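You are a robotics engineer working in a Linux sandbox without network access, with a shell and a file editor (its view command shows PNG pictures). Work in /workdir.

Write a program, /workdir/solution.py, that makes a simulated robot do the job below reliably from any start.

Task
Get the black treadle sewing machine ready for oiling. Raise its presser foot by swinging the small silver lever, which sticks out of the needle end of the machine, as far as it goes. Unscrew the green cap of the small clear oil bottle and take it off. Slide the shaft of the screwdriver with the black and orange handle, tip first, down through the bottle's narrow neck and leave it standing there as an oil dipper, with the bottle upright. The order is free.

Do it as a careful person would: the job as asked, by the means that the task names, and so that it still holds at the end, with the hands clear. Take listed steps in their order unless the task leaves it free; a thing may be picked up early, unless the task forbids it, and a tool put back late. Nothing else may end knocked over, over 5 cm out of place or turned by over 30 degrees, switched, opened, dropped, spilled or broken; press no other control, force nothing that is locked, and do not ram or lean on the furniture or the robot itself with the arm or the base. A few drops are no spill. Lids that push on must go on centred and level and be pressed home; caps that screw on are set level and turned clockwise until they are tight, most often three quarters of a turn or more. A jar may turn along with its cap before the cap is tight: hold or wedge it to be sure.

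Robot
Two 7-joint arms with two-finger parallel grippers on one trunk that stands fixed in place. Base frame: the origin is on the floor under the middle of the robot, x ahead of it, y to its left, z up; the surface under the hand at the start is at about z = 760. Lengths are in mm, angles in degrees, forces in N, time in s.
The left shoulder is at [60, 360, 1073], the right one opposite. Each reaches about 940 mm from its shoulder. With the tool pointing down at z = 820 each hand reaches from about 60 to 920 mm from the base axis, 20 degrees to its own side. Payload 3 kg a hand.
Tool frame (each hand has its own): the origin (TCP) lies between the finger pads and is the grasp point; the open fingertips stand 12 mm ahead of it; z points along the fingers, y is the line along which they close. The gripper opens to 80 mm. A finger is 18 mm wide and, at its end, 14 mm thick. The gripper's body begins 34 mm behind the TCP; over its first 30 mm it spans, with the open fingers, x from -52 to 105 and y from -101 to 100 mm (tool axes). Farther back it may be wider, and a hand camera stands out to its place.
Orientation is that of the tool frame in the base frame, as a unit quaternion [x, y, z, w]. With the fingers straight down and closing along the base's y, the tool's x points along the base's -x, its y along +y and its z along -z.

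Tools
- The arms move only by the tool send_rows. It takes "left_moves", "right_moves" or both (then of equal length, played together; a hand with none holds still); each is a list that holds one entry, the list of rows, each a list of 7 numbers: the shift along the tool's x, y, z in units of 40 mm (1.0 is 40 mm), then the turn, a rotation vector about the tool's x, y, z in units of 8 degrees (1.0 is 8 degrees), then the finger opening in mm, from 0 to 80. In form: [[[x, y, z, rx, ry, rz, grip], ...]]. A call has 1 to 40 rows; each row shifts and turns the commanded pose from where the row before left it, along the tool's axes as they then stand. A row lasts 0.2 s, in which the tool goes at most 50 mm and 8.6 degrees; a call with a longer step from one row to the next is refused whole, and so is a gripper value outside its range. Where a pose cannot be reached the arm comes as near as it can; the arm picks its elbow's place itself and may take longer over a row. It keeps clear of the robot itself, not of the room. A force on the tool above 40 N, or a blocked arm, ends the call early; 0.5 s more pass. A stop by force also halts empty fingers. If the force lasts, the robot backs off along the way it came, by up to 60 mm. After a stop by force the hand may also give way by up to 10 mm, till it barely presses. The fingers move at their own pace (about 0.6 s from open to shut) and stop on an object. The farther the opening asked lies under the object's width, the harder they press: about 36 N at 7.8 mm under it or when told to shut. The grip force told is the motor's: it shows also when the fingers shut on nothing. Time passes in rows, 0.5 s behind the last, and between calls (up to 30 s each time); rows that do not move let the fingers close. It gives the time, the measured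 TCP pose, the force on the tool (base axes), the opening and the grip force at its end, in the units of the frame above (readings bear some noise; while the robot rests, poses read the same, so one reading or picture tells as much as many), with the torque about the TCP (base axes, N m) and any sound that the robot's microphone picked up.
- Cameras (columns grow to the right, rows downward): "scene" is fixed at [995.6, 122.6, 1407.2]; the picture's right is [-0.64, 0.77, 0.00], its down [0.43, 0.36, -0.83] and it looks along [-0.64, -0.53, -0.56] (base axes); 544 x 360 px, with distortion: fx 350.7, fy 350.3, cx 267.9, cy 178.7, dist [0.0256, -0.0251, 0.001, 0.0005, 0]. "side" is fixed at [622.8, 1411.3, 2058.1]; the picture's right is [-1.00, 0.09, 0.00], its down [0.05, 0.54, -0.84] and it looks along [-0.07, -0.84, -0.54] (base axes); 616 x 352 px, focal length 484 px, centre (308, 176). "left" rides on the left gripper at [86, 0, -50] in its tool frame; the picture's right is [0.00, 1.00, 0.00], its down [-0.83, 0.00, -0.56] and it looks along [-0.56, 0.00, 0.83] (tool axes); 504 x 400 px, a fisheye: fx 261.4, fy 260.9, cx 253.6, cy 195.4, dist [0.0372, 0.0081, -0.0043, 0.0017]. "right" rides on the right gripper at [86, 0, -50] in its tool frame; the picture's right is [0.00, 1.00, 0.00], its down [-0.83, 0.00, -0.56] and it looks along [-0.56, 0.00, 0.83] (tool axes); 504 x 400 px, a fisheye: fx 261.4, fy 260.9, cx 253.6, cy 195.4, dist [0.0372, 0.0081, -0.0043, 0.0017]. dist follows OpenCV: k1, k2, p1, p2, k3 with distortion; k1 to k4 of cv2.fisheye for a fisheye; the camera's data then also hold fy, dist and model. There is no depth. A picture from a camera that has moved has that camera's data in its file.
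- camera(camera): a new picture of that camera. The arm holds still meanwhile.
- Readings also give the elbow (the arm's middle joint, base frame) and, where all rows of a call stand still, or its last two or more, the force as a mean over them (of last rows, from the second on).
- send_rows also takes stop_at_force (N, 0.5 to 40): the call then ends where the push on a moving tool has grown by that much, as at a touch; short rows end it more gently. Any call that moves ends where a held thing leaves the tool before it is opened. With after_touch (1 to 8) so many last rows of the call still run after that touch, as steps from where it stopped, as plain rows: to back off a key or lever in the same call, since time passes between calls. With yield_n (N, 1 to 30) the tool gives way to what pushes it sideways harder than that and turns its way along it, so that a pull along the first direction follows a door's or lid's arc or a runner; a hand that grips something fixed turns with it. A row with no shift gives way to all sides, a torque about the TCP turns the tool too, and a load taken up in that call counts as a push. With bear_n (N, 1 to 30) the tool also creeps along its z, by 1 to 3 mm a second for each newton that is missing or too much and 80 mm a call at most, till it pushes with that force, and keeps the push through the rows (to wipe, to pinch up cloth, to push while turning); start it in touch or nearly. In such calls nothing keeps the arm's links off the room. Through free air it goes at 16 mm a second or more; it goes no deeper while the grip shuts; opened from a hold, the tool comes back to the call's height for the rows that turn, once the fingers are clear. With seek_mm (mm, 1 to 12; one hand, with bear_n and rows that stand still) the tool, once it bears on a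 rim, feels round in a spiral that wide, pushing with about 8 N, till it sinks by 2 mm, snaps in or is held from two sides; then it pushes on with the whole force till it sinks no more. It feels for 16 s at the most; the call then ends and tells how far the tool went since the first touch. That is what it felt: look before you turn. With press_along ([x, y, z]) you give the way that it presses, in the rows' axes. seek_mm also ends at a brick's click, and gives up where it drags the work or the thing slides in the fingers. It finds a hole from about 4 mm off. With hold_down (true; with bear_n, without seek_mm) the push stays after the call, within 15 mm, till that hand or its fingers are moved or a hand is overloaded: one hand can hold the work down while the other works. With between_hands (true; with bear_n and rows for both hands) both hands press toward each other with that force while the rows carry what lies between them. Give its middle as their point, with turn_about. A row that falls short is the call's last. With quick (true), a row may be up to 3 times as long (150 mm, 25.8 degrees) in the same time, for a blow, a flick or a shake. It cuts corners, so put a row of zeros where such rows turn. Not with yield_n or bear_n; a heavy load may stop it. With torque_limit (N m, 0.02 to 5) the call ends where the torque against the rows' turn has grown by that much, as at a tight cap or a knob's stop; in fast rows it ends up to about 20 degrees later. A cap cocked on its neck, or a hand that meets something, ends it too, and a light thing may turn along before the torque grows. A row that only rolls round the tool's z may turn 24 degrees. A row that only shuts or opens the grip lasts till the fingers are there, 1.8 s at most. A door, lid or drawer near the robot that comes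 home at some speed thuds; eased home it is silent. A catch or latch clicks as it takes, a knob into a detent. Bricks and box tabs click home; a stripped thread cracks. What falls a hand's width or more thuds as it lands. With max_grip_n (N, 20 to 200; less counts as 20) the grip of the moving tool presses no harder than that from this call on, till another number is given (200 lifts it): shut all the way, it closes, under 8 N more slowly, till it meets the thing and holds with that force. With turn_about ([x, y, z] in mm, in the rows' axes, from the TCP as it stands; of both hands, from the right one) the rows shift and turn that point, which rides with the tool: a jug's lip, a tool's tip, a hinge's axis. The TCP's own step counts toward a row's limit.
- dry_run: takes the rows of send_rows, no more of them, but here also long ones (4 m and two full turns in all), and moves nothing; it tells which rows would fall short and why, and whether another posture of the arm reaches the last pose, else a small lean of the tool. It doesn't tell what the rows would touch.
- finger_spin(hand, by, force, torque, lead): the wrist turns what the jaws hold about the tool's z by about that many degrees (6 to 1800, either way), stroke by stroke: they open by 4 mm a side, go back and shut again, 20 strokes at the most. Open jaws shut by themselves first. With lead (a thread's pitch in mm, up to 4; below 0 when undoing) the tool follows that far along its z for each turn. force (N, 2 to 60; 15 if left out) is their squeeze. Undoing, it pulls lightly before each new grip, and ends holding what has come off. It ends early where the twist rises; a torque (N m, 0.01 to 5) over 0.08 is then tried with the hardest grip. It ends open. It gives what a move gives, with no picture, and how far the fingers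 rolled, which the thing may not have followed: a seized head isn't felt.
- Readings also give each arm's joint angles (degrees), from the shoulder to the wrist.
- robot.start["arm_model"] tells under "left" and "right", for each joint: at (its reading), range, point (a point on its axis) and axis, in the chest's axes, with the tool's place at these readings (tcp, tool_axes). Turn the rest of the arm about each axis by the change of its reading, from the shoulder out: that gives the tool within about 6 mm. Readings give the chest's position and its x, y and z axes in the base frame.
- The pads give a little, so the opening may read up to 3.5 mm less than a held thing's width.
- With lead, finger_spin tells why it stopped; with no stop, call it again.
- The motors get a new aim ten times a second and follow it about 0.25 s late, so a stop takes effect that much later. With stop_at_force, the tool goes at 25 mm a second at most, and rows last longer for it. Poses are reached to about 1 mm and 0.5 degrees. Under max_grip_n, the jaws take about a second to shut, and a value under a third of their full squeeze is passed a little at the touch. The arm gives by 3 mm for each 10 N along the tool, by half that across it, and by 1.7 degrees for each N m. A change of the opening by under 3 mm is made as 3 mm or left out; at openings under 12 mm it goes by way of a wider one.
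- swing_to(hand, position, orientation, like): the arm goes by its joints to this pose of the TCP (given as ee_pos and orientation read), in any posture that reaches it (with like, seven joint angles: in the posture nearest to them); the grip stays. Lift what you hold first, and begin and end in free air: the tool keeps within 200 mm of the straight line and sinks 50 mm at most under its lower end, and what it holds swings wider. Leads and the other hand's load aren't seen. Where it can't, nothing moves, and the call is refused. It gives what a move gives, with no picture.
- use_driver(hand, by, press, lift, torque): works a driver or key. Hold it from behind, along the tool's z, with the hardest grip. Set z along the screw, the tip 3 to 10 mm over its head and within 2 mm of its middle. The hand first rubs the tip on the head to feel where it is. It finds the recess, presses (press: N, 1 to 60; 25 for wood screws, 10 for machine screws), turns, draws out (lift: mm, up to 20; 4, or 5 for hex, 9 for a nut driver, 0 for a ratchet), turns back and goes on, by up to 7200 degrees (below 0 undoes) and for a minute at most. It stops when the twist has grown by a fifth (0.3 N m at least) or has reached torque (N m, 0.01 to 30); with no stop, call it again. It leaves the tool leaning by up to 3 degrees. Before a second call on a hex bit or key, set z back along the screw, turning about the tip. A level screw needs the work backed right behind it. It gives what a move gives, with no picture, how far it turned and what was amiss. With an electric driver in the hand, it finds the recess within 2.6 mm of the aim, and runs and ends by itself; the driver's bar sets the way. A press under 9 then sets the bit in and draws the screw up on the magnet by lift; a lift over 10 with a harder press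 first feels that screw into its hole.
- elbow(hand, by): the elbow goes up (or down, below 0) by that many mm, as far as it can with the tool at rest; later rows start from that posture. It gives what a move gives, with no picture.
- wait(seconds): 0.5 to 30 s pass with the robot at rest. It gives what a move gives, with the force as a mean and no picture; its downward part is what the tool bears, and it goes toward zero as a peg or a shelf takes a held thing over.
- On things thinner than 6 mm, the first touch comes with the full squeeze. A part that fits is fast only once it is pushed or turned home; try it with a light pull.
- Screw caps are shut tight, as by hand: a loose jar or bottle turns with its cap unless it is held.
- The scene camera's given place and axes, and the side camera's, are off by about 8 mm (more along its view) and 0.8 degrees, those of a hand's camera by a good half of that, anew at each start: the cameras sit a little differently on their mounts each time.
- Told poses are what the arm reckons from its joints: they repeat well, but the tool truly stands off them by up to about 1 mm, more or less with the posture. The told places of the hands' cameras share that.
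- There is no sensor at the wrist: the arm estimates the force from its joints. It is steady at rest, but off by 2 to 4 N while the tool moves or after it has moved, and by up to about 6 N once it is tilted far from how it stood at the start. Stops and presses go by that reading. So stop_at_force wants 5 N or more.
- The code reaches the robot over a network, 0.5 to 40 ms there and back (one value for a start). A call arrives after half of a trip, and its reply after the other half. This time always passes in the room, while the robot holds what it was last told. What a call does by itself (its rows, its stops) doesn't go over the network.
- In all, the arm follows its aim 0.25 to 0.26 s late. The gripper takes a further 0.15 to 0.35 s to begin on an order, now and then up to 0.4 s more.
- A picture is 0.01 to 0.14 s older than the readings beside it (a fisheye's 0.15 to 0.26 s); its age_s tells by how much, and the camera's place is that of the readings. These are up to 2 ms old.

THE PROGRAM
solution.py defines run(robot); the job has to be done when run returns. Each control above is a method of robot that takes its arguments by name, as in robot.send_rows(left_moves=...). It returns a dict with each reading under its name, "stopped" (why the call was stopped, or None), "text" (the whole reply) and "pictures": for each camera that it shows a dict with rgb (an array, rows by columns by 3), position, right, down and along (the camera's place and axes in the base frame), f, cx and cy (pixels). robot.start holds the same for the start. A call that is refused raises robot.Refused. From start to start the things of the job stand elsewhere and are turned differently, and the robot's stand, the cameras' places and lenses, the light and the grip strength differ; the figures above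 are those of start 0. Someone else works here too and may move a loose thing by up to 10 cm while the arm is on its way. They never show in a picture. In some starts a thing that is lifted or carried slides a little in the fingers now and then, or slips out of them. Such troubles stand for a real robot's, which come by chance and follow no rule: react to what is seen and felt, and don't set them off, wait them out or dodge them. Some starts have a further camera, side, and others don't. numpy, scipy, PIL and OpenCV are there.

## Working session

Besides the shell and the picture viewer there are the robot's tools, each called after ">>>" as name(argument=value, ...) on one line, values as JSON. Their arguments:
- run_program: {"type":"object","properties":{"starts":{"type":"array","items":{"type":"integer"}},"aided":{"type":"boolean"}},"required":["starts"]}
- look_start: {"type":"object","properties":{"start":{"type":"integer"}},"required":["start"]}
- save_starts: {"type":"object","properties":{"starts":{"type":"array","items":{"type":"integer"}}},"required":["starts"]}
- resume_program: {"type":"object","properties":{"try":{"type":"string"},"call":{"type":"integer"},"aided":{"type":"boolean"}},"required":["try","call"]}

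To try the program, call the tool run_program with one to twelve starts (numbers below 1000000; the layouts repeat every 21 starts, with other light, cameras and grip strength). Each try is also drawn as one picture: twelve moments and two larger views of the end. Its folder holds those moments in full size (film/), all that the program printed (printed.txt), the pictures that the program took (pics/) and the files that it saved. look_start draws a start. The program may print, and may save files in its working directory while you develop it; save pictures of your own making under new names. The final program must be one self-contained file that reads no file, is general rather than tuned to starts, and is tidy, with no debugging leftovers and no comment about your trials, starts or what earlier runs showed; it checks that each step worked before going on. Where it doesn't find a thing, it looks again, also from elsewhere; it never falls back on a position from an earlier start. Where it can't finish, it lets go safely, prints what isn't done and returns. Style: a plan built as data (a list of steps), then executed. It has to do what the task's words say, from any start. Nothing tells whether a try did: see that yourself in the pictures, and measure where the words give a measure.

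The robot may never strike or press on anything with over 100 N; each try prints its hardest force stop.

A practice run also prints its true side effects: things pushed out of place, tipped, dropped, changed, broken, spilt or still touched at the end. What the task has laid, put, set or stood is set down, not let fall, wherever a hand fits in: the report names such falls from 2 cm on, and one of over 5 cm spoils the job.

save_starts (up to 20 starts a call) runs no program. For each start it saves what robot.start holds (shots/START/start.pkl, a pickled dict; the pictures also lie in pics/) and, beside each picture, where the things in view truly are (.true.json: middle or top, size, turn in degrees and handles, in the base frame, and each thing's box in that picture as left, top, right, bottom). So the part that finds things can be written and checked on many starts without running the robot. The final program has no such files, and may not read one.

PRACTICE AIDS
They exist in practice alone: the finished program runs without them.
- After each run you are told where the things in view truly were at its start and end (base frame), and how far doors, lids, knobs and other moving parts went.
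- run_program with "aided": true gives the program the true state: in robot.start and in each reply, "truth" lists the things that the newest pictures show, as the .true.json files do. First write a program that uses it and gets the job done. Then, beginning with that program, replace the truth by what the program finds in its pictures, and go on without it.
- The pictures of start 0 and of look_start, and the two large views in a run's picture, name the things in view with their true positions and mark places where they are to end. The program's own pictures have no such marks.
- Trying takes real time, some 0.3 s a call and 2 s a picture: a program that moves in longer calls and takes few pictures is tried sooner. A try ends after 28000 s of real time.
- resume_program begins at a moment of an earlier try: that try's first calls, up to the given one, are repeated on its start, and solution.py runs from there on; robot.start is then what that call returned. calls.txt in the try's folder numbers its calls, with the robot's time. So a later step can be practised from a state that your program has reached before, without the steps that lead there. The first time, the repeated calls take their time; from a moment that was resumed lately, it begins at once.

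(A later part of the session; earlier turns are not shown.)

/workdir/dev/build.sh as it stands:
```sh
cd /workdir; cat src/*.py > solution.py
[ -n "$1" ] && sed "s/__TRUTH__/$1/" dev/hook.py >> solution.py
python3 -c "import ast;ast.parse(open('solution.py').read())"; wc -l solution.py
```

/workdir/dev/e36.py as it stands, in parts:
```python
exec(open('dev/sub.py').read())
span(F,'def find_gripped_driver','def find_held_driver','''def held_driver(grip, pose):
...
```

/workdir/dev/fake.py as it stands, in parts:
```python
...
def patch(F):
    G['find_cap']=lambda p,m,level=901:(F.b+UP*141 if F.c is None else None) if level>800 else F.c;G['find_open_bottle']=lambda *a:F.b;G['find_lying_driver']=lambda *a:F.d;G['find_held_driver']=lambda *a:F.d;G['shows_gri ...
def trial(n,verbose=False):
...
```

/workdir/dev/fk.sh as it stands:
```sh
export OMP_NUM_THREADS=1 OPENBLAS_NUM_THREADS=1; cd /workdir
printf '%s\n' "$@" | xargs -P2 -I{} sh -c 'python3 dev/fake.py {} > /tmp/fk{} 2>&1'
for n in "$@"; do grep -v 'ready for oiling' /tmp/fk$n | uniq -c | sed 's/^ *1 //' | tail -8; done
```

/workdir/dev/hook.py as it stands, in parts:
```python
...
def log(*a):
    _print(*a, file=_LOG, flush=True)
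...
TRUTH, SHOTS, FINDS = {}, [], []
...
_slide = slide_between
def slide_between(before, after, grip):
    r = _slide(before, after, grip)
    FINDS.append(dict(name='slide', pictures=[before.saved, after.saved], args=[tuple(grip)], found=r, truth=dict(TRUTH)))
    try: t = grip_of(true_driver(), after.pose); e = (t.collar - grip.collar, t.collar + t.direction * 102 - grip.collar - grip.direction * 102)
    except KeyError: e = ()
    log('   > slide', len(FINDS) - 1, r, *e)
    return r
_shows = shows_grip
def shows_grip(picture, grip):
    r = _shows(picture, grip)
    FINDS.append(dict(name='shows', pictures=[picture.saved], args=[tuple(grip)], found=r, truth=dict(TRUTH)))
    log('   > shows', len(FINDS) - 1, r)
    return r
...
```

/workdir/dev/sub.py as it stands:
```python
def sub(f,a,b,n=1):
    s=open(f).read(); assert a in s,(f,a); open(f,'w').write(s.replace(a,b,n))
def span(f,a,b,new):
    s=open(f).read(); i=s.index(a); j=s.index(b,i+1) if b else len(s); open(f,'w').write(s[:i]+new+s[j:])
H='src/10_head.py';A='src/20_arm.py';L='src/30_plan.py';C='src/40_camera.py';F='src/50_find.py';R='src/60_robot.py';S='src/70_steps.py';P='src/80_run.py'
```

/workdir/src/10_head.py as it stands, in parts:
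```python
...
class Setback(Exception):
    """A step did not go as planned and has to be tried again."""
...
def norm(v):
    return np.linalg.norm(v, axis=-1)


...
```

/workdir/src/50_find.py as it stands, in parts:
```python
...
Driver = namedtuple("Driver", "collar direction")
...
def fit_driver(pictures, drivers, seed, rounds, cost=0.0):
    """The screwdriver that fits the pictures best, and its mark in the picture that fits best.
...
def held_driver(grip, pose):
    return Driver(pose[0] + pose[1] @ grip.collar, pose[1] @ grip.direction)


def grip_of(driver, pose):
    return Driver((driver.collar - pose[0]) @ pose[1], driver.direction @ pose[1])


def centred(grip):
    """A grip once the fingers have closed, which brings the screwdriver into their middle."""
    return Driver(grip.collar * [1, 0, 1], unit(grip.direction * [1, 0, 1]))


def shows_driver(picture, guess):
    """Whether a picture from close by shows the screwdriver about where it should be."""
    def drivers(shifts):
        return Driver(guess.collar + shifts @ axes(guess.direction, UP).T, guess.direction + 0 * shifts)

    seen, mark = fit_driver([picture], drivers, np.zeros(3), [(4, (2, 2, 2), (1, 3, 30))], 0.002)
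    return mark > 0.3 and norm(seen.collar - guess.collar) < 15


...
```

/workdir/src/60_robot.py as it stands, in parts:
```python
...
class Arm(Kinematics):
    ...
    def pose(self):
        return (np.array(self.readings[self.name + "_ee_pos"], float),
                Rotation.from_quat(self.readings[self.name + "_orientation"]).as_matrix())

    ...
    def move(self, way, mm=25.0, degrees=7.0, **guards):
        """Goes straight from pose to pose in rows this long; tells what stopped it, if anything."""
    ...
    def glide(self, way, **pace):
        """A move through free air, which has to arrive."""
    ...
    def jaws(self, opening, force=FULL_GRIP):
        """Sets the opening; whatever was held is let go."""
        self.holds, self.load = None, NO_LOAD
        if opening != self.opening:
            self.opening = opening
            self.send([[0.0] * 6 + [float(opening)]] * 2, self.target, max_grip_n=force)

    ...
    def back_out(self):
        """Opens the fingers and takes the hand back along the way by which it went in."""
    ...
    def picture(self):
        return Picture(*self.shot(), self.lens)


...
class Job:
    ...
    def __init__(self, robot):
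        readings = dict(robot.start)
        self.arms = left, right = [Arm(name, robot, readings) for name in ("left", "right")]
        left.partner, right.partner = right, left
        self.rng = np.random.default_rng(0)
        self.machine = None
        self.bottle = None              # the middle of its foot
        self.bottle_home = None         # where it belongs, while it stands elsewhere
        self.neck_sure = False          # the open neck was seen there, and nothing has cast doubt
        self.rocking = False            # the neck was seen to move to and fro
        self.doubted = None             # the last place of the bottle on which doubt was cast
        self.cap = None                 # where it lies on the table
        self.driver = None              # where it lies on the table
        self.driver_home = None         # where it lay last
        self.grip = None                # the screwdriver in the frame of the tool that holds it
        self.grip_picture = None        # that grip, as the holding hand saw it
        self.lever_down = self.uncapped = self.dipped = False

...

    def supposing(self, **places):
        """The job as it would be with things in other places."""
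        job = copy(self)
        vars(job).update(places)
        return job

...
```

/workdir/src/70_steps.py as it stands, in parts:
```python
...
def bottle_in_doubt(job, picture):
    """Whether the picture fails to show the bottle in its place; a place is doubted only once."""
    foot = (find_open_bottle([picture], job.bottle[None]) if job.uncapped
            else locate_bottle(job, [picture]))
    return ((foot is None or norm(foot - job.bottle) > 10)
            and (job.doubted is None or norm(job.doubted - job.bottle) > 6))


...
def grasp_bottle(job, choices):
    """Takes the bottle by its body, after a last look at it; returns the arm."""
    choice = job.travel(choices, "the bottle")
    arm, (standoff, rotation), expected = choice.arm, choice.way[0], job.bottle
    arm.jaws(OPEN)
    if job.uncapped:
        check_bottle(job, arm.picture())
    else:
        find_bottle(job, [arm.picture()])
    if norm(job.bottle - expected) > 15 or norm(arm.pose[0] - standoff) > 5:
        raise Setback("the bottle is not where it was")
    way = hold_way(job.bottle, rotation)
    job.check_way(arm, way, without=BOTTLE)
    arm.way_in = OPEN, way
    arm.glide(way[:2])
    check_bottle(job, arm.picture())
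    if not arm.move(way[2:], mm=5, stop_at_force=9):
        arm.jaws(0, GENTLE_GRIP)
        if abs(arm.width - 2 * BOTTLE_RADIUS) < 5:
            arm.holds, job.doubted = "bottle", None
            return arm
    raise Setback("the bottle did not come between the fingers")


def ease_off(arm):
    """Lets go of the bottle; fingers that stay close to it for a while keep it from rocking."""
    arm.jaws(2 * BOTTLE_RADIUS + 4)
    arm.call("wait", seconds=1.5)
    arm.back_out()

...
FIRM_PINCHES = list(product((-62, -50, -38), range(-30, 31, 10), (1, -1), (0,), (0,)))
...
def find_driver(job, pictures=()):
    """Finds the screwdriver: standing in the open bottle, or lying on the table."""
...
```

```bash
cd /workdir && python3 - <<'E'
exec(open('dev/sub.py').read())
span(F,'def shows_driver','def slide_between','''def shows_driver(picture, guess, least):
    """Whether a picture from close by shows the screwdriver this clearly where it should be."""
    def drivers(slides):
        return Driver(guess.collar + slides * guess.direction, guess.direction + 0 * slides)

    seen, mark = fit_driver([picture], drivers, [0.0], [(4, [2], [30])], 0.002)
    return mark > least and norm(seen.collar - guess.collar) < 15


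''')
sub(S,'''    arm.glide(way[:2])
    arm.move(way[2:3], mm=5, stop_at_force=9)
    arm.jaws(0)
    if not 20 < arm.width < 36 + abs(pinch[-1]) / 3 or norm(arm.pose[0] - way[2][0]) > 8:
        raise Setback("the screwdriver did not come between the fingers")
    job.grip, job.grip_picture = centred(grip_of(job.driver, arm.pose)), arm.picture()
    if pinch in FIRM_PINCHES and not shows_grip(job.grip_picture, job.grip):
''','''    arm.glide(way[:2])
    if not shows_driver(arm.picture(), job.driver, 0.27) and job.may_doubt(job.driver.collar):
        job.doubted = job.driver.collar
        arm.back_out()
        find_driver(job, [arm.picture()])
        raise Setback("the screwdriver did not seem to be where it was")
    arm.move(way[2:3], mm=5, stop_at_force=9)
    if norm(arm.pose[0] - way[2][0]) < 8:
        arm.jaws(0)
    if not 20 < arm.width < 36 + abs(pinch[-1]) / 3:
        raise Setback("the screwdriver did not come between the fingers")
    job.grip, job.grip_picture = centred(grip_of(job.driver, arm.pose)), arm.picture()
    gripped = held_driver(job.grip, arm.pose)
    if pinch in FIRM_PINCHES and not shows_driver(job.grip_picture, gripped, 0):
''')
sub(S,'''    """Whether the picture fails to show the bottle in its place; a place is doubted only once."""''','''    """Whether the picture fails to show the bottle in its place."""''')
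sub(S,'''    return ((foot is None or norm(foot - job.bottle) > 10)
            and (job.doubted is None or norm(job.doubted - job.bottle) > 6))
''','''    return (foot is None or norm(foot - job.bottle) > 10) and job.may_doubt(job.bottle)
''')
sub(R,'''        self.doubted = None             # the last place of the bottle on which doubt was cast''','''        self.doubted = None             # the last place on which doubt was cast''')
sub(R,'''    def supposing(self''','''    def may_doubt(self, place):
        """A thing that was doubted, and then found in the same place again, is believed there."""
        return self.doubted is None or norm(self.doubted - place) > 6

    def supposing(self''')
sub('dev/hook.py','''_shows = shows_grip
def shows_grip(picture, grip):
    r = _shows(picture, grip)
    FINDS.append(dict(name='shows', pictures=[picture.saved], args=[tuple(grip)], found=r, truth=dict(TRUTH)))
    log('   > shows', len(FINDS) - 1, r)''','''_shows = shows_driver
def shows_driver(picture, guess, least):
    r = _shows(picture, guess, least)
    FINDS.append(dict(name='shows2', pictures=[picture.saved], args=[tuple(guess), least], found=r, truth=dict(TRUTH)))
    log('   > shows', len(FINDS) - 1, r, least, [t for t in (0.1, 0.2, 0.3, 0.4, 0.5, 0.6) if _shows(picture, guess, t)][-1:])''')
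sub('dev/fake.py',"G['shows_grip']","G['shows_driver']")
E
grep -n shows_grip dev/*.py src/*.py | cut -c1-80; sh dev/build.sh False; sh dev/fk.sh 3 13
cut -c1-150 runs/021_start31/log.txt | grep -v ' swing ' | sed -n '/== pick up/,$p' | sed -n 8,45p;  cut -c1-150 runs/021_start34/log.txt | grep -v ' swing ' | grep -A8 '> slide'
```

```text
dev/e36.py:10:def shows_grip(picture, grip):
dev/e36.py:82:    if not shows_grip(job.grip_picture, job.grip):
dev/e36.py:130:sub('dev/fake.py',"G['find_raised_driver']=lambda *a:F.d;","G['fi
dev/sol_019.py:741:def shows_grip(picture, grip):
dev/sol_019.py:1565:    if pinch in FIRM_PINCHES and not shows_grip(job.grip_pic
dev/sol_019.py:1865:_shows = shows_grip
dev/sol_019.py:1866:def shows_grip(picture, grip):
1913 solution.py
3 bottl:r47/27 lever:r42/27 bottl:l78/34 cap:r60/8 ace f:r88>23 screw:l95/19 bottl:l115>4 W d253,a85,p15 calls 138 pics 19 deg 1318 t 26
13 lever:r32/13 bottl:r87/46 cap:l57/8 ace f:l97>45 screw:l22/5 screw:l49/6 bottl:l102>4 W d259,a70,p0 calls 128 pics 20 deg 1125 t 54
84 139.8 R888 l camer   [666.6  62.2 775.6] w 32.4 F [ 1.4 -2.3  1.8]   
   > shows 11 True
85 141.2 R896 l send_ 4  [665.3  58.9 815.2] w 32.4 F [ 1.8 -1.  -1.3]   
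      truth D [646.0, 16.0, 815.0] yaw -114.0 tilt 0  [[669.0, 67.0, 814.0]]
== stand the screwdriver in the bottle
   travel the bottle's neck 3 best 110
86 146.0 R926 l send_ 23  [ 664.8   58.7 1069.5] w 0.0 F [ 0.1 -1.6  2.7]  stopped in row 14 (left hand): the held thing left the tool; the commanded 
      truth D [755.0, 69.0, 782.0] yaw -167.0 tilt 97  [[810.0, 81.0, 778.0]]
      truth tied bundle [835.0, 219.0, 798.0] yaw -90.0 tilt 0  
!! stand the screwdriver in the bottle: the screwdriver slipped out of the left hand
== find the screwdriver
   travel a good view 565 best 81
      truth D [758.0, 43.0, 775.0] yaw -171.0 tilt 0  [[814.0, 52.0, 775.0]]
89 150.2 R957 l camer   [503.5 -63.4 944.4] w 0.0 F [ 0.3 -1.9  3.7]   
   > find_dipper 12 None
   > find_lying_driver 13 ('err', array([ 3.2,  0.4, -0.9]), 'tip', array([ 3.1,  1. , -0.9]))
== look into the neck
   travel a good view 604 best 76
93 156.0 R1002 l camer   [ 645.  -156.   957.5] w 0.0 F [2.  0.  2.4]   
95 157.0 R1012 l camer   [ 645.  -156.   957.4] w 0.0 F [2.1 0.  2.3]   
97 158.1 R1021 l camer   [ 645.  -156.   957.4] w 0.0 F [ 2.1 -0.1  2.4]   
   > find_neck 14 ('err', array([-0.3,  0.9,  0. ]))
   > find_neck 15 ('err', array([-0.3,  0.9,  0. ]))
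   > find_neck 16 ('err', array([-0.3,  0.9,  0. ]))
== pick up the screwdriver
   travel the screwdriver 3 best 60
101 192.9 R1314 l send_ 2  [780.7  20.6 877.6] w 80.0 F [ 1.1 -0.5  1.2]   
103 193.9 R1322 l camer   [780.7  20.6 877.6] w 80.0 F [ 1.  -0.6  1.2]   
   > find_lying_driver 17 ('err', array([-0.6,  0.9, -0.9]), 'tip', array([-0.6,  1. , -0.9]))
104 195.6 R1334 l send_ 4  [811.4  42.5 814.2] w 48.0 F [ 1.8 -0.5  2.4]   
105 197.5 R1349 l send_ 7 9 [827.4  52.6 784.4] w 48.0 F [ 1.  -1.7  0.3]   
106 199.4 R1360 l send_ 2  [827.4  52.8 784.5] w 31.8 F [ 0.9 -1.1  0.5]   
      truth D [758.0, 43.0, 775.0] yaw -170.0 tilt 1  [[814.0, 53.0, 775.0]]
      truth D [758.0, 43.0, 775.0] yaw -170.0 tilt 0  [[814.0, 53.0, 775.0]]
108 200.4 R1370 l camer   [827.4  52.8 784.5] w 31.8 F [ 1.  -1.1  0.5]   
109 201.9 R1379 l send_ 4  [817.5  46.3 821.9] w 31.8 F [ 1.  -1.9  0.3]   
      truth D [748.0, 36.0, 813.0] yaw -170.0 tilt 0  [[804.0, 46.0, 812.0]]
110 204.0 R1391 l send_ 8  [825.5  16.1 794.9] w 31.8 F [-1.2 -0.1  0.7]   
   > slide 14 30.0 [ 4.4 -0.3  3.1] [ 4.  -1.4  4.8]
   > find_held_driver 15 ('err', array([ 0.5, -3.1, -2.5]), 'tip', array([-0.6, -2.8, -2.5]))
110 209.1 R1345 l send_ 1  [ 650.7  -71.5 1067.4] w 29.8 F [-1.   1.4 -0.5]   
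      truth D [651.0, -72.0, 1034.0] yaw 91.0 tilt 87  [[652.0, -75.0, 1090.0]]
111 210.0 R1350 l send_ 2  [ 650.   -71.3 1054.7] w 29.8 F [-0.9  1.3  0.9]   
      truth D [651.0, -72.0, 1021.0] yaw 92.0 tilt 88  [[651.0, -75.0, 1078.0]]
112 212.2 R1362 l send_ 8 7 [ 650.   -71.4 1039.4] w 29.8 F [-0.6  1.4 -0.1]   
      truth D [651.0, -72.0, 1006.0] yaw 91.0 tilt 88  [[651.0, -75.0, 1062.0]]
113 216.1 R1383 l send_ 17 8 [650.4 -70.9 954.4] w 29.8 F [-0.6  0.5  0.1]   
```

>>> run_program(starts=[35,36,37,38,39,41,42,43,44,45,54,55], aided=true)

```text
start 35: the program ran to its end; ended at 209 s after 118 calls; force stops 0; side effects: none; picture: runs/022_start35/film.png
truly, at the start (base frame, mm): treadle machine foot lever middle [815.0, -148.0, 885.0], turned to 0.0 degrees (shut 0.0, open 50.0); hair oil bottle middle [596.0, -302.0, 835.0], turned 119.0 degrees; cross screwdriver middle [715.0, 55.0, 775.0], turned 2.0 degrees; hair oil cap middle [596.0, -302.0, 908.0], turned 119.0 degrees; thread cop middle [609.0, -468.0, 921.0], turned -90.0 degrees; thread cop middle [654.0, -446.0, 921.0], turned -90.0 degrees; thread cop middle [651.0, -496.0, 921.0], turned -90.0 degrees; thread cop middle [610.0, -463.0, 876.0], turned -90.0 degrees; thread cop middle [658.0, -448.0, 876.0], turned -90.0 degrees; tall plastic jar middle [638.0, -470.0, 887.0], turned -90.0 degrees; thread cop middle [647.0, -497.0, 876.0], turned -90.0 degrees; thread cop middle [611.0, -459.0, 831.0], turned -90.0 degrees; thread cop middle [661.0, -452.0, 831.0], turned -90.0 degrees; thread cop middle [642.0, -498.0, 831.0], turned -90.0 degrees
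truly, at the end (base frame, mm): treadle machine foot lever middle [823.0, -148.0, 847.0], turned to 50.0 degrees (shut 0.0, open 50.0); hair oil bottle middle [596.0, -301.0, 835.0], turned 118.0 degrees; cross screwdriver middle [592.0, -299.0, 909.0], turned 159.0 degrees; thread cop middle [609.0, -468.0, 921.0], turned -90.0 degrees
truly, parts that move: treadle machine foot lever turns from 0 (shut) to 50 (open) degrees: 0 at the start, 0 to 50 on the way, 50 at the end; treadle machine needle bar slides from 0 (shut) to 28 (open) mm: 0 at the start, 0 to 0 on the way, 0 at the end; treadle machine presser foot slides from 0 (shut) to 12 (open) mm: 0 at the start, 0 to 11.5 on the way, 11.5 at the end; treadle machine stitch dial turns from 0 (shut) to 140 (open) degrees: 0 at the start, 0 to 0 on the way, 0 at the end; treadle machine hand wheel turns from 0 (shut) to 360 (open) degrees: 0 at the start, 0 to 0 on the way, 0 at the end
The machine is ready for oiling.

start 36: the program ran to its end; ended at 218 s after 136 calls; force stops 0; side effects: none; picture: runs/022_start36/film.png
truly, at the start (base frame, mm): treadle machine foot lever middle [765.0, 102.0, 885.0], turned to 0.0 degrees (shut 0.0, open 50.0); hair oil bottle middle [582.0, -56.0, 835.0], turned -176.0 degrees; cross screwdriver middle [679.0, 310.0, 775.0], turned 12.0 degrees; thread cop middle [604.0, -196.0, 921.0], turned -90.0 degrees; thread cop middle [601.0, -246.0, 921.0], turned -90.0 degrees; thread cop middle [559.0, -218.0, 921.0], turned -90.0 degrees; thread cop middle [608.0, -198.0, 876.0], turned -90.0 degrees; hair oil cap middle [582.0, -56.0, 908.0], turned -176.0 degrees; thread cop middle [597.0, -247.0, 876.0], turned -90.0 degrees; thread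 cop middle [560.0, -213.0, 876.0], turned -90.0 degrees; treadle machine hand wheel middle [795.0, -251.0, 919.0], turned to 0.0 degrees (shut 0.0, open 360.0); tall plastic jar middle [588.0, -220.0, 887.0], turned -90.0 degrees; thread cop middle [611.0, -202.0, 831.0], turned -90.0 degrees; thread cop middle [592.0, -248.0, 831.0], turned -90.0 degrees; thread cop middle [561.0, -209.0, 831.0], turned -90.0 degrees; treadle machine stitch dial middle [752.0, -175.0, 839.0], turned to 0.0 degrees (shut 0.0, open 140.0)
truly, at the end (base frame, mm): treadle machine foot lever middle [773.0, 102.0, 847.0], turned to 50.0 degrees (shut 0.0, open 50.0); hair oil bottle middle [582.0, -56.0, 835.0], turned -177.0 degrees; cross screwdriver middle [581.0, -50.0, 909.0], turned 104.0 degrees
truly, parts that move: treadle machine foot lever turns from 0 (shut) to 50 (open) degrees: 0 at the start, 0 to 50 on the way, 50 at the end; treadle machine hand wheel turns from 0 (shut) to 360 (open) degrees: 0 at the start, 0 to 0 on the way, 0 at the end; treadle machine stitch dial turns from 0 (shut) to 140 (open) degrees: 0 at the start, 0 to 0 on the way, 0 at the end; treadle machine needle bar slides from 0 (shut) to 28 (open) mm: 0 at the start, 0 to 0 on the way, 0 at the end; treadle machine presser foot slides from 0 (shut) to 12 (open) mm: 0 at the start, 0 to 11.5 on the way, 11.5 at the end
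pick up the screwdriver: the screwdriver did not seem to be where it was
stand the screwdriver in the bottle: the screwdriver slipped out of the left hand
The machine is ready for oiling.

start 37: the program ran to its end; ended at 181 s after 112 calls; force stops 0; side effects: none; picture: runs/022_start37/film.png
truly, at the start (base frame, mm): treadle machine foot lever middle [815.0, -148.0, 885.0], turned to 0.0 degrees (shut 0.0, open 50.0); hair oil bottle middle [655.0, -216.0, 835.0], turned 41.0 degrees; cross screwdriver middle [727.0, -55.0, 775.0], turned 134.0 degrees; thread cop middle [609.0, -468.0, 921.0], turned -90.0 degrees; hair oil cap middle [655.0, -216.0, 908.0], turned 41.0 degrees; thread cop middle [654.0, -446.0, 921.0], turned -90.0 degrees; thread cop middle [610.0, -463.0, 876.0], turned -90.0 degrees; thread cop middle [650.0, -496.0, 921.0], turned -90.0 degrees; thread cop middle [658.0, -448.0, 876.0], turned -90.0 degrees; tall plastic jar middle [638.0, -470.0, 887.0], turned -90.0 degrees; thread cop middle [646.0, -498.0, 876.0], turned -90.0 degrees; thread cop middle [611.0, -459.0, 831.0], turned -90.0 degrees; thread cop middle [661.0, -452.0, 831.0], turned -90.0 degrees; thread cop middle [642.0, -498.0, 831.0], turned -90.0 degrees; thread cop middle [613.0, -455.0, 786.0], turned -90.0 degrees; thread cop middle [663.0, -455.0, 786.0], turned -90.0 degrees
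truly, at the end (base frame, mm): treadle machine foot lever middle [823.0, -148.0, 847.0], turned to 50.0 degrees (shut 0.0, open 50.0); hair oil bottle middle [655.0, -217.0, 835.0], turned 40.0 degrees; cross screwdriver middle [654.0, -211.0, 909.0], turned 99.0 degrees; thread cop middle [609.0, -468.0, 921.0], turned -90.0 degrees; thread cop middle [650.0, -496.0, 921.0], turned -90.0 degrees; thread cop middle [654.0, -446.0, 921.0], turned -90.0 degrees; thread cop middle [610.0, -463.0, 876.0], turned -90.0 degrees
truly, parts that move: treadle machine foot lever turns from 0 (shut) to 50 (open) degrees: 0 at the start, 0 to 50 on the way, 50 at the end; treadle machine needle bar slides from 0 (shut) to 28 (open) mm: 0 at the start, 0 to 0 on the way, 0 at the end; treadle machine presser foot slides from 0 (shut) to 12 (open) mm: 0 at the start, 0 to 11.5 on the way, 11.5 at the end; treadle machine stitch dial turns from 0 (shut) to 140 (open) degrees: 0 at the start, 0 to 0 on the way, 0 at the end
The machine is ready for oiling.

start 38: the program ran to its end; ended at 175 s after 104 calls; force stops 0; side effects: none; picture: runs/022_start38/film.png
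truly, at the start (base frame, mm): treadle machine foot lever middle [765.0, 202.0, 885.0], turned to 0.0 degrees (shut 0.0, open 50.0); hair oil bottle middle [645.0, 174.0, 835.0], turned -143.0 degrees; cross screwdriver middle [687.0, 323.0, 775.0], turned 25.0 degrees; thread cop middle [559.0, -118.0, 921.0], turned -90.0 degrees; thread cop middle [604.0, -96.0, 921.0], turned -90.0 degrees; thread cop middle [601.0, -146.0, 921.0], turned -90.0 degrees; thread cop middle [560.0, -113.0, 876.0], turned -90.0 degrees; thread cop middle [608.0, -98.0, 876.0], turned -90.0 degrees; tall plastic jar middle [588.0, -120.0, 887.0], turned -90.0 degrees; thread cop middle [597.0, -147.0, 876.0], turned -90.0 degrees; thread cop middle [561.0, -109.0, 831.0], turned -90.0 degrees; hair oil cap middle [645.0, 174.0, 908.0], turned -143.0 degrees; thread cop middle [611.0, -102.0, 831.0], turned -90.0 degrees; thread cop middle [592.0, -148.0, 831.0], turned -90.0 degrees; thread cop middle [563.0, -105.0, 786.0], turned -90.0 degrees; thread cop middle [613.0, -105.0, 786.0], turned -90.0 degrees
truly, at the end (base frame, mm): treadle machine foot lever middle [773.0, 202.0, 847.0], turned to 50.0 degrees (shut 0.0, open 50.0); hair oil bottle middle [644.0, 173.0, 835.0], turned -143.0 degrees; cross screwdriver middle [643.0, 176.0, 909.0], turned 117.0 degrees
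truly, parts that move: treadle machine foot lever turns from 0 (shut) to 50 (open) degrees: 0 at the start, 0 to 50 on the way, 50 at the end; treadle machine needle bar slides from 0 (shut) to 28 (open) mm: 0 at the start, 0 to 0 on the way, 0 at the end; treadle machine presser foot slides from 0 (shut) to 12 (open) mm: 0 at the start, 0 to 11.5 on the way, 11.5 at the end; treadle machine stitch dial turns from 0 (shut) to 140 (open) degrees: 0 at the start, 0 to 0 on the way, 0 at the end; treadle machine hand wheel turns from 0 (shut) to 360 (open) degrees: 0 at the start, 0 to 0 on the way, 0 at the end
The machine is ready for oiling.

start 39: the program ran to its end; ended at 428 s after 299 calls; force stops 0; side effects: screwdriver on the floor; picture: runs/022_start39/film.png
truly, at the start (base frame, mm): treadle machine foot lever middle [815.0, -148.0, 885.0], turned to 0.0 degrees (shut 0.0, open 50.0); hair oil bottle middle [700.0, -252.0, 835.0], turned -19.0 degrees; cross screwdriver middle [730.0, -60.0, 775.0], turned -32.0 degrees; thread cop middle [609.0, -468.0, 921.0], turned -90.0 degrees; thread cop middle [654.0, -446.0, 921.0], turned -90.0 degrees; thread cop middle [651.0, -496.0, 921.0], turned -90.0 degrees; thread cop middle [610.0, -463.0, 876.0], turned -90.0 degrees; tall plastic jar middle [638.0, -470.0, 887.0], turned -90.0 degrees; thread cop middle [658.0, -448.0, 876.0], turned -90.0 degrees; thread cop middle [647.0, -497.0, 876.0], turned -90.0 degrees; thread cop middle [611.0, -459.0, 831.0], turned -90.0 degrees; thread cop middle [642.0, -498.0, 831.0], turned -90.0 degrees; hair oil cap middle [700.0, -252.0, 908.0], turned -19.0 degrees; thread cop middle [661.0, -452.0, 831.0], turned -90.0 degrees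; tied bundle middle [834.0, 218.0, 798.0], turned -90.0 degrees; thread cop middle [613.0, -455.0, 786.0], turned -90.0 degrees
truly, at the end (base frame, mm): treadle machine foot lever middle [823.0, -148.0, 847.0], turned to 50.0 degrees (shut 0.0, open 50.0); hair oil bottle middle [699.0, -253.0, 835.0], turned 144.0 degrees; cross screwdriver middle [476.0, 123.0, 16.0], turned -154.0 degrees; yellow leggings middle [614.0, 870.0, 1415.0], its own corners [[505.0, 893.0, 849.0], [790.0, 830.0, 931.0], [900.0, 811.0, 1507.0], [323.0, 950.0, 1331.0]], 5% lying open; thread cop middle [609.0, -468.0, 921.0], turned -90.0 degrees; thread cop middle [651.0, -496.0, 921.0], turned -90.0 degrees; thread cop middle [654.0, -446.0, 921.0], turned -90.0 degrees; thread cop middle [610.0, -463.0, 876.0], turned -90.0 degrees
truly, parts that move: treadle machine foot lever turns from 0 (shut) to 50 (open) degrees: 0 at the start, 0 to 50 on the way, 50 at the end; treadle machine needle bar slides from 0 (shut) to 28 (open) mm: 0 at the start, 0 to 0 on the way, 0 at the end; treadle machine presser foot slides from 0 (shut) to 12 (open) mm: 0 at the start, 0 to 11.5 on the way, 11.5 at the end; treadle machine stitch dial turns from 0 (shut) to 140 (open) degrees: 0 at the start, 0 to 0 on the way, 0 at the end; treadle machine hand wheel turns from 0 (shut) to 360 (open) degrees: 0 at the start, 0 to 0 on the way, 0 at the end
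stand the screwdriver in the bottle: the screwdriver slipped out of the left hand
find the screwdriver: the screwdriver is not to be seen
find the screwdriver: the screwdriver is not to be seen
find the screwdriver: the screwdriver is not to be seen
find the screwdriver: the screwdriver is not to be seen
find the screwdriver: the screwdriver is not to be seen
find the screwdriver: the screwdriver is not to be seen
Not done: find the screwdriver; pick up the screwdriver; stand the screwdriver in the bottle

start 41: the program ran to its end; ended at 259 s after 157 calls; force stops 0; side effects: none; picture: runs/022_start41/film.png
truly, at the start (base frame, mm): treadle machine foot lever middle [816.0, 252.0, 885.0], turned to 0.0 degrees (shut 0.0, open 50.0); hair oil bottle middle [615.0, 189.0, 835.0], turned 166.0 degrees; cross screwdriver middle [706.0, 401.0, 775.0], turned 141.0 degrees; thread cop middle [609.0, -68.0, 921.0], turned -90.0 degrees; thread cop middle [654.0, -46.0, 921.0], turned -90.0 degrees; thread cop middle [651.0, -96.0, 921.0], turned -90.0 degrees; thread cop middle [610.0, -63.0, 876.0], turned -90.0 degrees; thread cop middle [647.0, -98.0, 876.0], turned -90.0 degrees; tall plastic jar middle [638.0, -70.0, 887.0], turned -90.0 degrees; thread cop middle [658.0, -48.0, 876.0], turned -90.0 degrees; thread cop middle [611.0, -59.0, 831.0], turned -90.0 degrees; hair oil cap middle [615.0, 189.0, 908.0], turned 166.0 degrees; thread cop middle [642.0, -98.0, 831.0], turned -90.0 degrees; thread cop middle [661.0, -52.0, 831.0], turned -90.0 degrees; thread cop middle [613.0, -55.0, 786.0], turned -90.0 degrees; thread cop middle [638.0, -99.0, 786.0], turned -90.0 degrees
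truly, at the end (base frame, mm): treadle machine foot lever middle [823.0, 252.0, 847.0], turned to 50.0 degrees (shut 0.0, open 50.0); hair oil bottle middle [615.0, 189.0, 835.0], turned 166.0 degrees; cross screwdriver middle [615.0, 195.0, 910.0], turned 104.0 degrees
truly, parts that move: treadle machine foot lever turns from 0 (shut) to 50 (open) degrees: 0 at the start, 0 to 50 on the way, 50 at the end; treadle machine needle bar slides from 0 (shut) to 28 (open) mm: 0 at the start, 0 to 0 on the way, 0 at the end; treadle machine presser foot slides from 0 (shut) to 12 (open) mm: 0 at the start, 0 to 11.5 on the way, 11.5 at the end; treadle machine stitch dial turns from 0 (shut) to 140 (open) degrees: 0 at the start, 0 to 0 on the way, 0 at the end; treadle machine hand wheel turns from 0 (shut) to 360 (open) degrees: 0 at the start, 0 to 0 on the way, 0 at the end
stand the screwdriver in the bottle: the screwdriver did not go into the neck
The machine is ready for oiling.

start 42: the program ran to its end; ended at 208 s after 126 calls; force stops 0; side effects: none; picture: runs/022_start42/film.png
truly, at the start (base frame, mm): treadle machine foot lever middle [613.0, -469.0, 885.0], turned to 0.0 degrees (shut 0.0, open 50.0); hair oil bottle middle [477.0, -400.0, 835.0], turned 34.0 degrees; cross screwdriver middle [692.0, -293.0, 775.0], turned 79.0 degrees; hair oil cap middle [477.0, -400.0, 908.0], turned 34.0 degrees; thread cop middle [289.0, -566.0, 921.0], turned -135.0 degrees; thread cop middle [242.0, -549.0, 921.0], turned -135.0 degrees; thread cop middle [251.0, -598.0, 921.0], turned -135.0 degrees; treadle machine needle bar middle [597.0, -506.0, 881.0], slid to 0.0 (shut 0.0, open 28.0); thread cop middle [290.0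, -570.0, 876.0], turned -135.0 degrees; thread cop middle [245.0, -547.0, 876.0], turned -135.0 degrees; tall plastic jar middle [261.0, -571.0, 887.0], turned -135.0 degrees; thread cop middle [247.0, -597.0, 876.0], turned -135.0 degrees; treadle machine hand wheel middle [385.0, -740.0, 919.0], turned to 0.0 degrees (shut 0.0, open 360.0); thread cop middle [289.0, -574.0, 831.0], turned -135.0 degrees; shoulder bag middle [771.0, -619.0, 1279.0], turned -135.0 degrees; treadle machine stitch dial middle [408.0, -656.0, 839.0], turned to 0.0 degrees (shut 0.0, open 140.0)
truly, at the end (base frame, mm): treadle machine foot lever middle [618.0, -474.0, 847.0], turned to 50.0 degrees (shut 0.0, open 50.0); hair oil bottle middle [475.0, -401.0, 835.0], turned 36.0 degrees; cross screwdriver middle [477.0, -396.0, 909.0], turned 68.0 degrees; thread cop middle [251.0, -598.0, 921.0], turned -135.0 degrees; thread cop middle [242.0, -549.0, 921.0], turned -135.0 degrees; thread cop middle [289.0, -566.0, 921.0], turned -135.0 degrees; thread cop middle [247.0, -597.0, 876.0], turned -135.0 degrees; thread cop middle [245.0, -547.0, 876.0], turned -135.0 degrees; tall plastic jar middle [261.0, -571.0, 887.0], turned -135.0 degrees; thread cop middle [290.0, -570.0, 876.0], turned -135.0 degrees; thread cop middle [243.0, -594.0, 831.0], turned -135.0 degrees; treadle machine hand wheel middle [385.0, -740.0, 919.0], turned to 0.0 degrees (shut 0.0, open 360.0); thread cop middle [249.0, -544.0, 831.0], turned -135.0 degrees; thread cop middle [289.0, -574.0, 831.0], turned -135.0 degrees
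truly, parts that move: treadle machine foot lever turns from 0 (shut) to 50 (open) degrees: 0 at the start, 0 to 50 on the way, 50 at the end; treadle machine needle bar slides from 0 (shut) to 28 (open) mm: 0 at the start, 0 to 0 on the way, 0 at the end; treadle machine hand wheel turns from 0 (shut) to 360 (open) degrees: 0 at the start, 0 to 0 on the way, 0 at the end; treadle machine stitch dial turns from 0 (shut) to 140 (open) degrees: 0 at the start, 0 to 0 on the way, 0 at the end; treadle machine presser foot slides from 0 (shut) to 12 (open) mm: 0 at the start, 0 to 11.5 on the way, 11.5 at the end
The machine is ready for oiling.

start 43: the program ran to its end; ended at 187 s after 113 calls; force stops 0; side effects: none; picture: runs/022_start43/film.png
truly, at the start (base frame, mm): treadle machine foot lever middle [858.0, 224.0, 885.0], turned to 0.0 degrees (shut 0.0, open 50.0); hair oil bottle middle [733.0, 175.0, 835.0], turned -73.0 degrees; cross screwdriver middle [665.0, 276.0, 775.0], turned -163.0 degrees; hair oil cap middle [733.0, 175.0, 908.0], turned -73.0 degrees
truly, at the end (base frame, mm): treadle machine foot lever middle [863.0, 229.0, 847.0], turned to 50.0 degrees (shut 0.0, open 50.0); hair oil bottle middle [733.0, 175.0, 835.0], turned -73.0 degrees; cross screwdriver middle [728.0, 176.0, 909.0], turned 177.0 degrees
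truly, parts that move: treadle machine foot lever turns from 0 (shut) to 50 (open) degrees: 0 at the start, 0 to 50 on the way, 50 at the end; treadle machine needle bar slides from 0 (shut) to 28 (open) mm: 0 at the start, 0 to 0 on the way, 0 at the end; treadle machine presser foot slides from 0 (shut) to 12 (open) mm: 0 at the start, 0 to 11.5 on the way, 11.5 at the end; treadle machine stitch dial turns from 0 (shut) to 140 (open) degrees: 0 at the start, 0 to 0 on the way, 0 at the end; treadle machine hand wheel turns from 0 (shut) to 360 (open) degrees: 0 at the start, 0 to 0 on the way, 0 at the end
The machine is ready for oiling.

start 44: the program ran to its end; ended at 176 s after 104 calls; force stops 0; side effects: none; picture: runs/022_start44/film.png
truly, at the start (base frame, mm): treadle machine foot lever middle [815.0, -148.0, 885.0], turned to 0.0 degrees (shut 0.0, open 50.0); hair oil bottle middle [666.0, -186.0, 835.0], turned 40.0 degrees; cross screwdriver middle [726.0, 14.0, 775.0], turned 89.0 degrees; thread cop middle [609.0, -468.0, 921.0], turned -90.0 degrees; thread cop middle [654.0, -446.0, 921.0], turned -90.0 degrees; thread cop middle [651.0, -496.0, 921.0], turned -90.0 degrees; thread cop middle [610.0, -463.0, 876.0], turned -90.0 degrees; thread cop middle [658.0, -448.0, 876.0], turned -90.0 degrees; tall plastic jar middle [638.0, -470.0, 887.0], turned -90.0 degrees; thread cop middle [647.0, -497.0, 876.0], turned -90.0 degrees; hair oil cap middle [666.0, -186.0, 908.0], turned 40.0 degrees; thread cop middle [611.0, -459.0, 831.0], turned -90.0 degrees; thread cop middle [661.0, -452.0, 831.0], turned -90.0 degrees; thread cop middle [642.0, -498.0, 831.0], turned -90.0 degrees; treadle machine hand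 wheel middle [845.0, -501.0, 919.0], turned to 0.0 degrees (shut 0.0, open 360.0); thread cop middle [613.0, -455.0, 786.0], turned -90.0 degrees
truly, at the end (base frame, mm): treadle machine foot lever middle [823.0, -148.0, 847.0], turned to 50.0 degrees (shut 0.0, open 50.0); hair oil bottle middle [665.0, -186.0, 835.0], turned 39.0 degrees; cross screwdriver middle [666.0, -180.0, 909.0], turned 81.0 degrees; thread cop middle [609.0, -468.0, 921.0], turned -90.0 degrees
truly, parts that move: treadle machine foot lever turns from 0 (shut) to 50 (open) degrees: 0 at the start, 0 to 50 on the way, 50 at the end; treadle machine hand wheel turns from 0 (shut) to 360 (open) degrees: 0 at the start, 0 to 0 on the way, 0 at the end; treadle machine needle bar slides from 0 (shut) to 28 (open) mm: 0 at the start, 0 to 0 on the way, 0 at the end; treadle machine presser foot slides from 0 (shut) to 12 (open) mm: 0 at the start, 0 to 11.5 on the way, 11.5 at the end; treadle machine stitch dial turns from 0 (shut) to 140 (open) degrees: 0 at the start, 0 to 0 on the way, 0 at the end
The machine is ready for oiling.

start 45: the program ran to its end; ended at 197 s after 124 calls; force stops 0; side effects: none; picture: runs/022_start45/film.png
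truly, at the start (base frame, mm): treadle machine foot lever middle [815.0, -148.0, 885.0], turned to 0.0 degrees (shut 0.0, open 50.0); hair oil bottle middle [694.0, -85.0, 835.0], turned -161.0 degrees; cross screwdriver middle [634.0, 27.0, 775.0], turned -156.0 degrees; thread cop middle [609.0, -468.0, 921.0], turned -90.0 degrees; thread cop middle [654.0, -446.0, 921.0], turned -90.0 degrees; thread cop middle [651.0, -496.0, 921.0], turned -90.0 degrees; thread cop middle [610.0, -463.0, 876.0], turned -90.0 degrees; thread cop middle [658.0, -448.0, 876.0], turned -90.0 degrees; tall plastic jar middle [638.0, -470.0, 887.0], turned -90.0 degrees; hair oil cap middle [694.0, -85.0, 908.0], turned -161.0 degrees; thread cop middle [647.0, -497.0, 876.0], turned -90.0 degrees; thread cop middle [611.0, -459.0, 831.0], turned -90.0 degrees; thread cop middle [661.0, -452.0, 831.0], turned -90.0 degrees
truly, at the end (base frame, mm): treadle machine foot lever middle [823.0, -148.0, 847.0], turned to 50.0 degrees (shut 0.0, open 50.0); hair oil bottle middle [694.0, -84.0, 835.0], turned -161.0 degrees; cross screwdriver middle [687.0, -87.0, 909.0], turned -158.0 degrees; yellow leggings middle [614.0, 870.0, 1415.0], its own corners [[505.0, 893.0, 849.0], [790.0, 830.0, 931.0], [900.0, 811.0, 1507.0], [323.0, 950.0, 1331.0]], 5% lying open; thread cop middle [609.0, -468.0, 921.0], turned -90.0 degrees
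truly, parts that move: treadle machine foot lever turns from 0 (shut) to 50 (open) degrees: 0 at the start, 0 to 50 on the way, 50 at the end; treadle machine needle bar slides from 0 (shut) to 28 (open) mm: 0 at the start, 0 to 0 on the way, 0 at the end; treadle machine stitch dial turns from 0 (shut) to 140 (open) degrees: 0 at the start, 0 to 0 on the way, 0 at the end; treadle machine presser foot slides from 0 (shut) to 12 (open) mm: 0 at the start, 0 to 11.5 on the way, 11.5 at the end; treadle machine hand wheel turns from 0 (shut) to 360 (open) degrees: 0 at the start, 0 to 0 on the way, 0 at the end
pick up the screwdriver: the screwdriver did not seem to be where it was
The machine is ready for oiling.

start 54: the program ran to its end; ended at 198 s after 103 calls; force stops 0; side effects: none; picture: runs/022_start54/film.png
truly, at the start (base frame, mm): treadle machine foot lever middle [684.0, -399.0, 885.0], turned to 0.0 degrees (shut 0.0, open 50.0); hair oil bottle middle [515.0, -361.0, 835.0], turned -22.0 degrees; cross screwdriver middle [720.0, -283.0, 775.0], turned 73.0 degrees; thread cop middle [360.0, -495.0, 921.0], turned -135.0 degrees; thread cop middle [322.0, -528.0, 921.0], turned -135.0 degrees; thread cop middle [312.0, -478.0, 921.0], turned -135.0 degrees; thread cop middle [360.0, -499.0, 876.0], turned -135.0 degrees; treadle machine hand wheel middle [455.0, -669.0, 919.0], turned to 0.0 degrees (shut 0.0, open 360.0); thread cop middle [316.0, -476.0, 876.0], turned -135.0 degrees; tall plastic jar middle [331.0, -500.0, 887.0], turned -135.0 degrees; hair oil cap middle [515.0, -361.0, 908.0], turned -22.0 degrees; thread cop middle [360.0, -504.0, 831.0], turned -135.0 degrees; treadle machine stitch dial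 middle [479.0, -585.0, 839.0], turned to 0.0 degrees (shut 0.0, open 140.0); thread cop middle [314.0, -524.0, 831.0], turned -135.0 degrees; thread cop middle [320.0, -474.0, 831.0], turned -135.0 degrees; thread cop middle [359.0, -508.0, 786.0], turned -135.0 degrees
truly, at the end (base frame, mm): treadle machine foot lever middle [689.0, -404.0, 847.0], turned to 50.0 degrees (shut 0.0, open 50.0); hair oil bottle middle [514.0, -360.0, 835.0], turned -22.0 degrees; cross screwdriver middle [734.0, -369.0, 774.0], turned 89.0 degrees; thread cop middle [322.0, -528.0, 921.0], turned -135.0 degrees; thread cop middle [312.0, -478.0, 921.0], turned -135.0 degrees; thread cop middle [360.0, -495.0, 921.0], turned -135.0 degrees; thread cop middle [318.0, -526.0, 876.0], turned -135.0 degrees; treadle machine hand wheel middle [455.0, -669.0, 919.0], turned to 0.0 degrees (shut 0.0, open 360.0); thread cop middle [316.0, -476.0, 876.0], turned -135.0 degrees; tall plastic jar middle [331.0, -500.0, 887.0], turned -135.0 degrees; thread cop middle [360.0, -499.0, 876.0], turned -135.0 degrees; thread cop middle [314.0, -524.0, 831.0], turned -135.0 degrees; thread cop middle [360.0, -504.0, 831.0], turned -135.0 degrees; thread cop middle [320.0, -474.0, 831.0], turned -135.0 degrees
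truly, parts that move: treadle machine foot lever turns from 0 (shut) to 50 (open) degrees: 0 at the start, 0 to 50 on the way, 50 at the end; treadle machine hand wheel turns from 0 (shut) to 360 (open) degrees: 0 at the start, 0 to 0 on the way, 0 at the end; treadle machine stitch dial turns from 0 (shut) to 140 (open) degrees: 0 at the start, 0 to 0 on the way, 0 at the end; treadle machine needle bar slides from 0 (shut) to 28 (open) mm: 0 at the start, 0 to 0 on the way, 0 at the end; treadle machine presser foot slides from 0 (shut) to 12 (open) mm: 0 at the start, 0 to 11.5 on the way, 11.5 at the end
pick up the screwdriver: the screwdriver is not where it was
stand the screwdriver in the bottle: the screwdriver slipped out of the right hand
pick up the screwdriver: no arm has a free way to the screwdriver
pick up the screwdriver: no arm has a free way to the screwdriver
pick up the screwdriver: no arm has a free way to the screwdriver
pick up the screwdriver: no arm has a free way to the screwdriver
pick up the screwdriver: no arm has a free way to the screwdriver
pick up the screwdriver: no arm has a free way to the screwdriver
pick up the screwdriver: no arm has a free way to the screwdriver
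pick up the screwdriver: no arm has a free way to the screwdriver
Not done: pick up the screwdriver; stand the screwdriver in the bottle

start 55: the program ran to its end; ended at 332 s after 150 calls; force stops 0; side effects: none; picture: runs/022_start55/film.png
truly, at the start (base frame, mm): treadle machine foot lever middle [815.0, -148.0, 885.0], turned to 0.0 degrees (shut 0.0, open 50.0); hair oil bottle middle [653.0, -80.0, 835.0], turned -148.0 degrees; cross screwdriver middle [774.0, -29.0, 775.0], turned 91.0 degrees; thread cop middle [609.0, -468.0, 921.0], turned -90.0 degrees; thread cop middle [654.0, -446.0, 921.0], turned -90.0 degrees; thread cop middle [651.0, -496.0, 921.0], turned -90.0 degrees; thread cop middle [610.0, -463.0, 876.0], turned -90.0 degrees; thread cop middle [658.0, -448.0, 876.0], turned -90.0 degrees; tall plastic jar middle [638.0, -470.0, 887.0], turned -90.0 degrees; hair oil cap middle [653.0, -80.0, 908.0], turned -149.0 degrees; thread cop middle [647.0, -497.0, 876.0], turned -90.0 degrees; thread cop middle [611.0, -459.0, 831.0], turned -90.0 degrees; thread cop middle [661.0, -452.0, 831.0], turned -90.0 degrees; thread cop middle [642.0, -498.0, 831.0], turned -90.0 degrees; tied bundle middle [834.0, 218.0, 798.0], turned -90.0 degrees
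truly, at the end (base frame, mm): treadle machine foot lever middle [823.0, -148.0, 847.0], turned to 50.0 degrees (shut 0.0, open 50.0); hair oil bottle middle [652.0, -81.0, 835.0], turned -148.0 degrees; cross screwdriver middle [652.0, -85.0, 909.0], turned -89.0 degrees; yellow leggings middle [614.0, 870.0, 1415.0], its own corners [[505.0, 893.0, 849.0], [790.0, 830.0, 931.0], [900.0, 811.0, 1507.0], [323.0, 950.0, 1331.0]], 5% lying open; thread cop middle [609.0, -468.0, 921.0], turned -90.0 degrees
truly, parts that move: treadle machine foot lever turns from 0 (shut) to 50 (open) degrees: 0 at the start, 0 to 50 on the way, 50 at the end; treadle machine needle bar slides from 0 (shut) to 28 (open) mm: 0 at the start, 0 to 0 on the way, 0 at the end; treadle machine stitch dial turns from 0 (shut) to 140 (open) degrees: 0 at the start, 0 to 0 on the way, 0 at the end; treadle machine presser foot slides from 0 (shut) to 12 (open) mm: 0 at the start, 0 to 11.5 on the way, 11.5 at the end; treadle machine hand wheel turns from 0 (shut) to 360 (open) degrees: 0 at the start, 0 to 0 on the way, 0 at the end
pick up the screwdriver: the screwdriver is not where it was
pick up the screwdriver: the screwdriver did not seem to be where it was
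The machine is ready for oiling.
```

```bash
cd /workdir; ls; ls runs | tail -30; wc -l src/*.py
```

```text
dev
pics
runs
shots
solution.py
src
start0
view
019_start2
019_start20
019_start3
019_start6
019_start8
020_start6
021_start22
021_start24
021_start25
021_start26
021_start27
021_start28
021_start30
021_start31
021_start32
021_start33
021_start34
021_start40
022_start35
022_start36
022_start37
022_start38
022_start39
022_start41
022_start42
022_start43
022_start44
022_start45
022_start54
022_start55
   85 src/10_head.py
  130 src/20_arm.py
  186 src/30_plan.py
  115 src/40_camera.py
  268 src/50_find.py
  323 src/60_robot.py
  637 src/70_steps.py
   76 src/80_run.py
 1820 total
```

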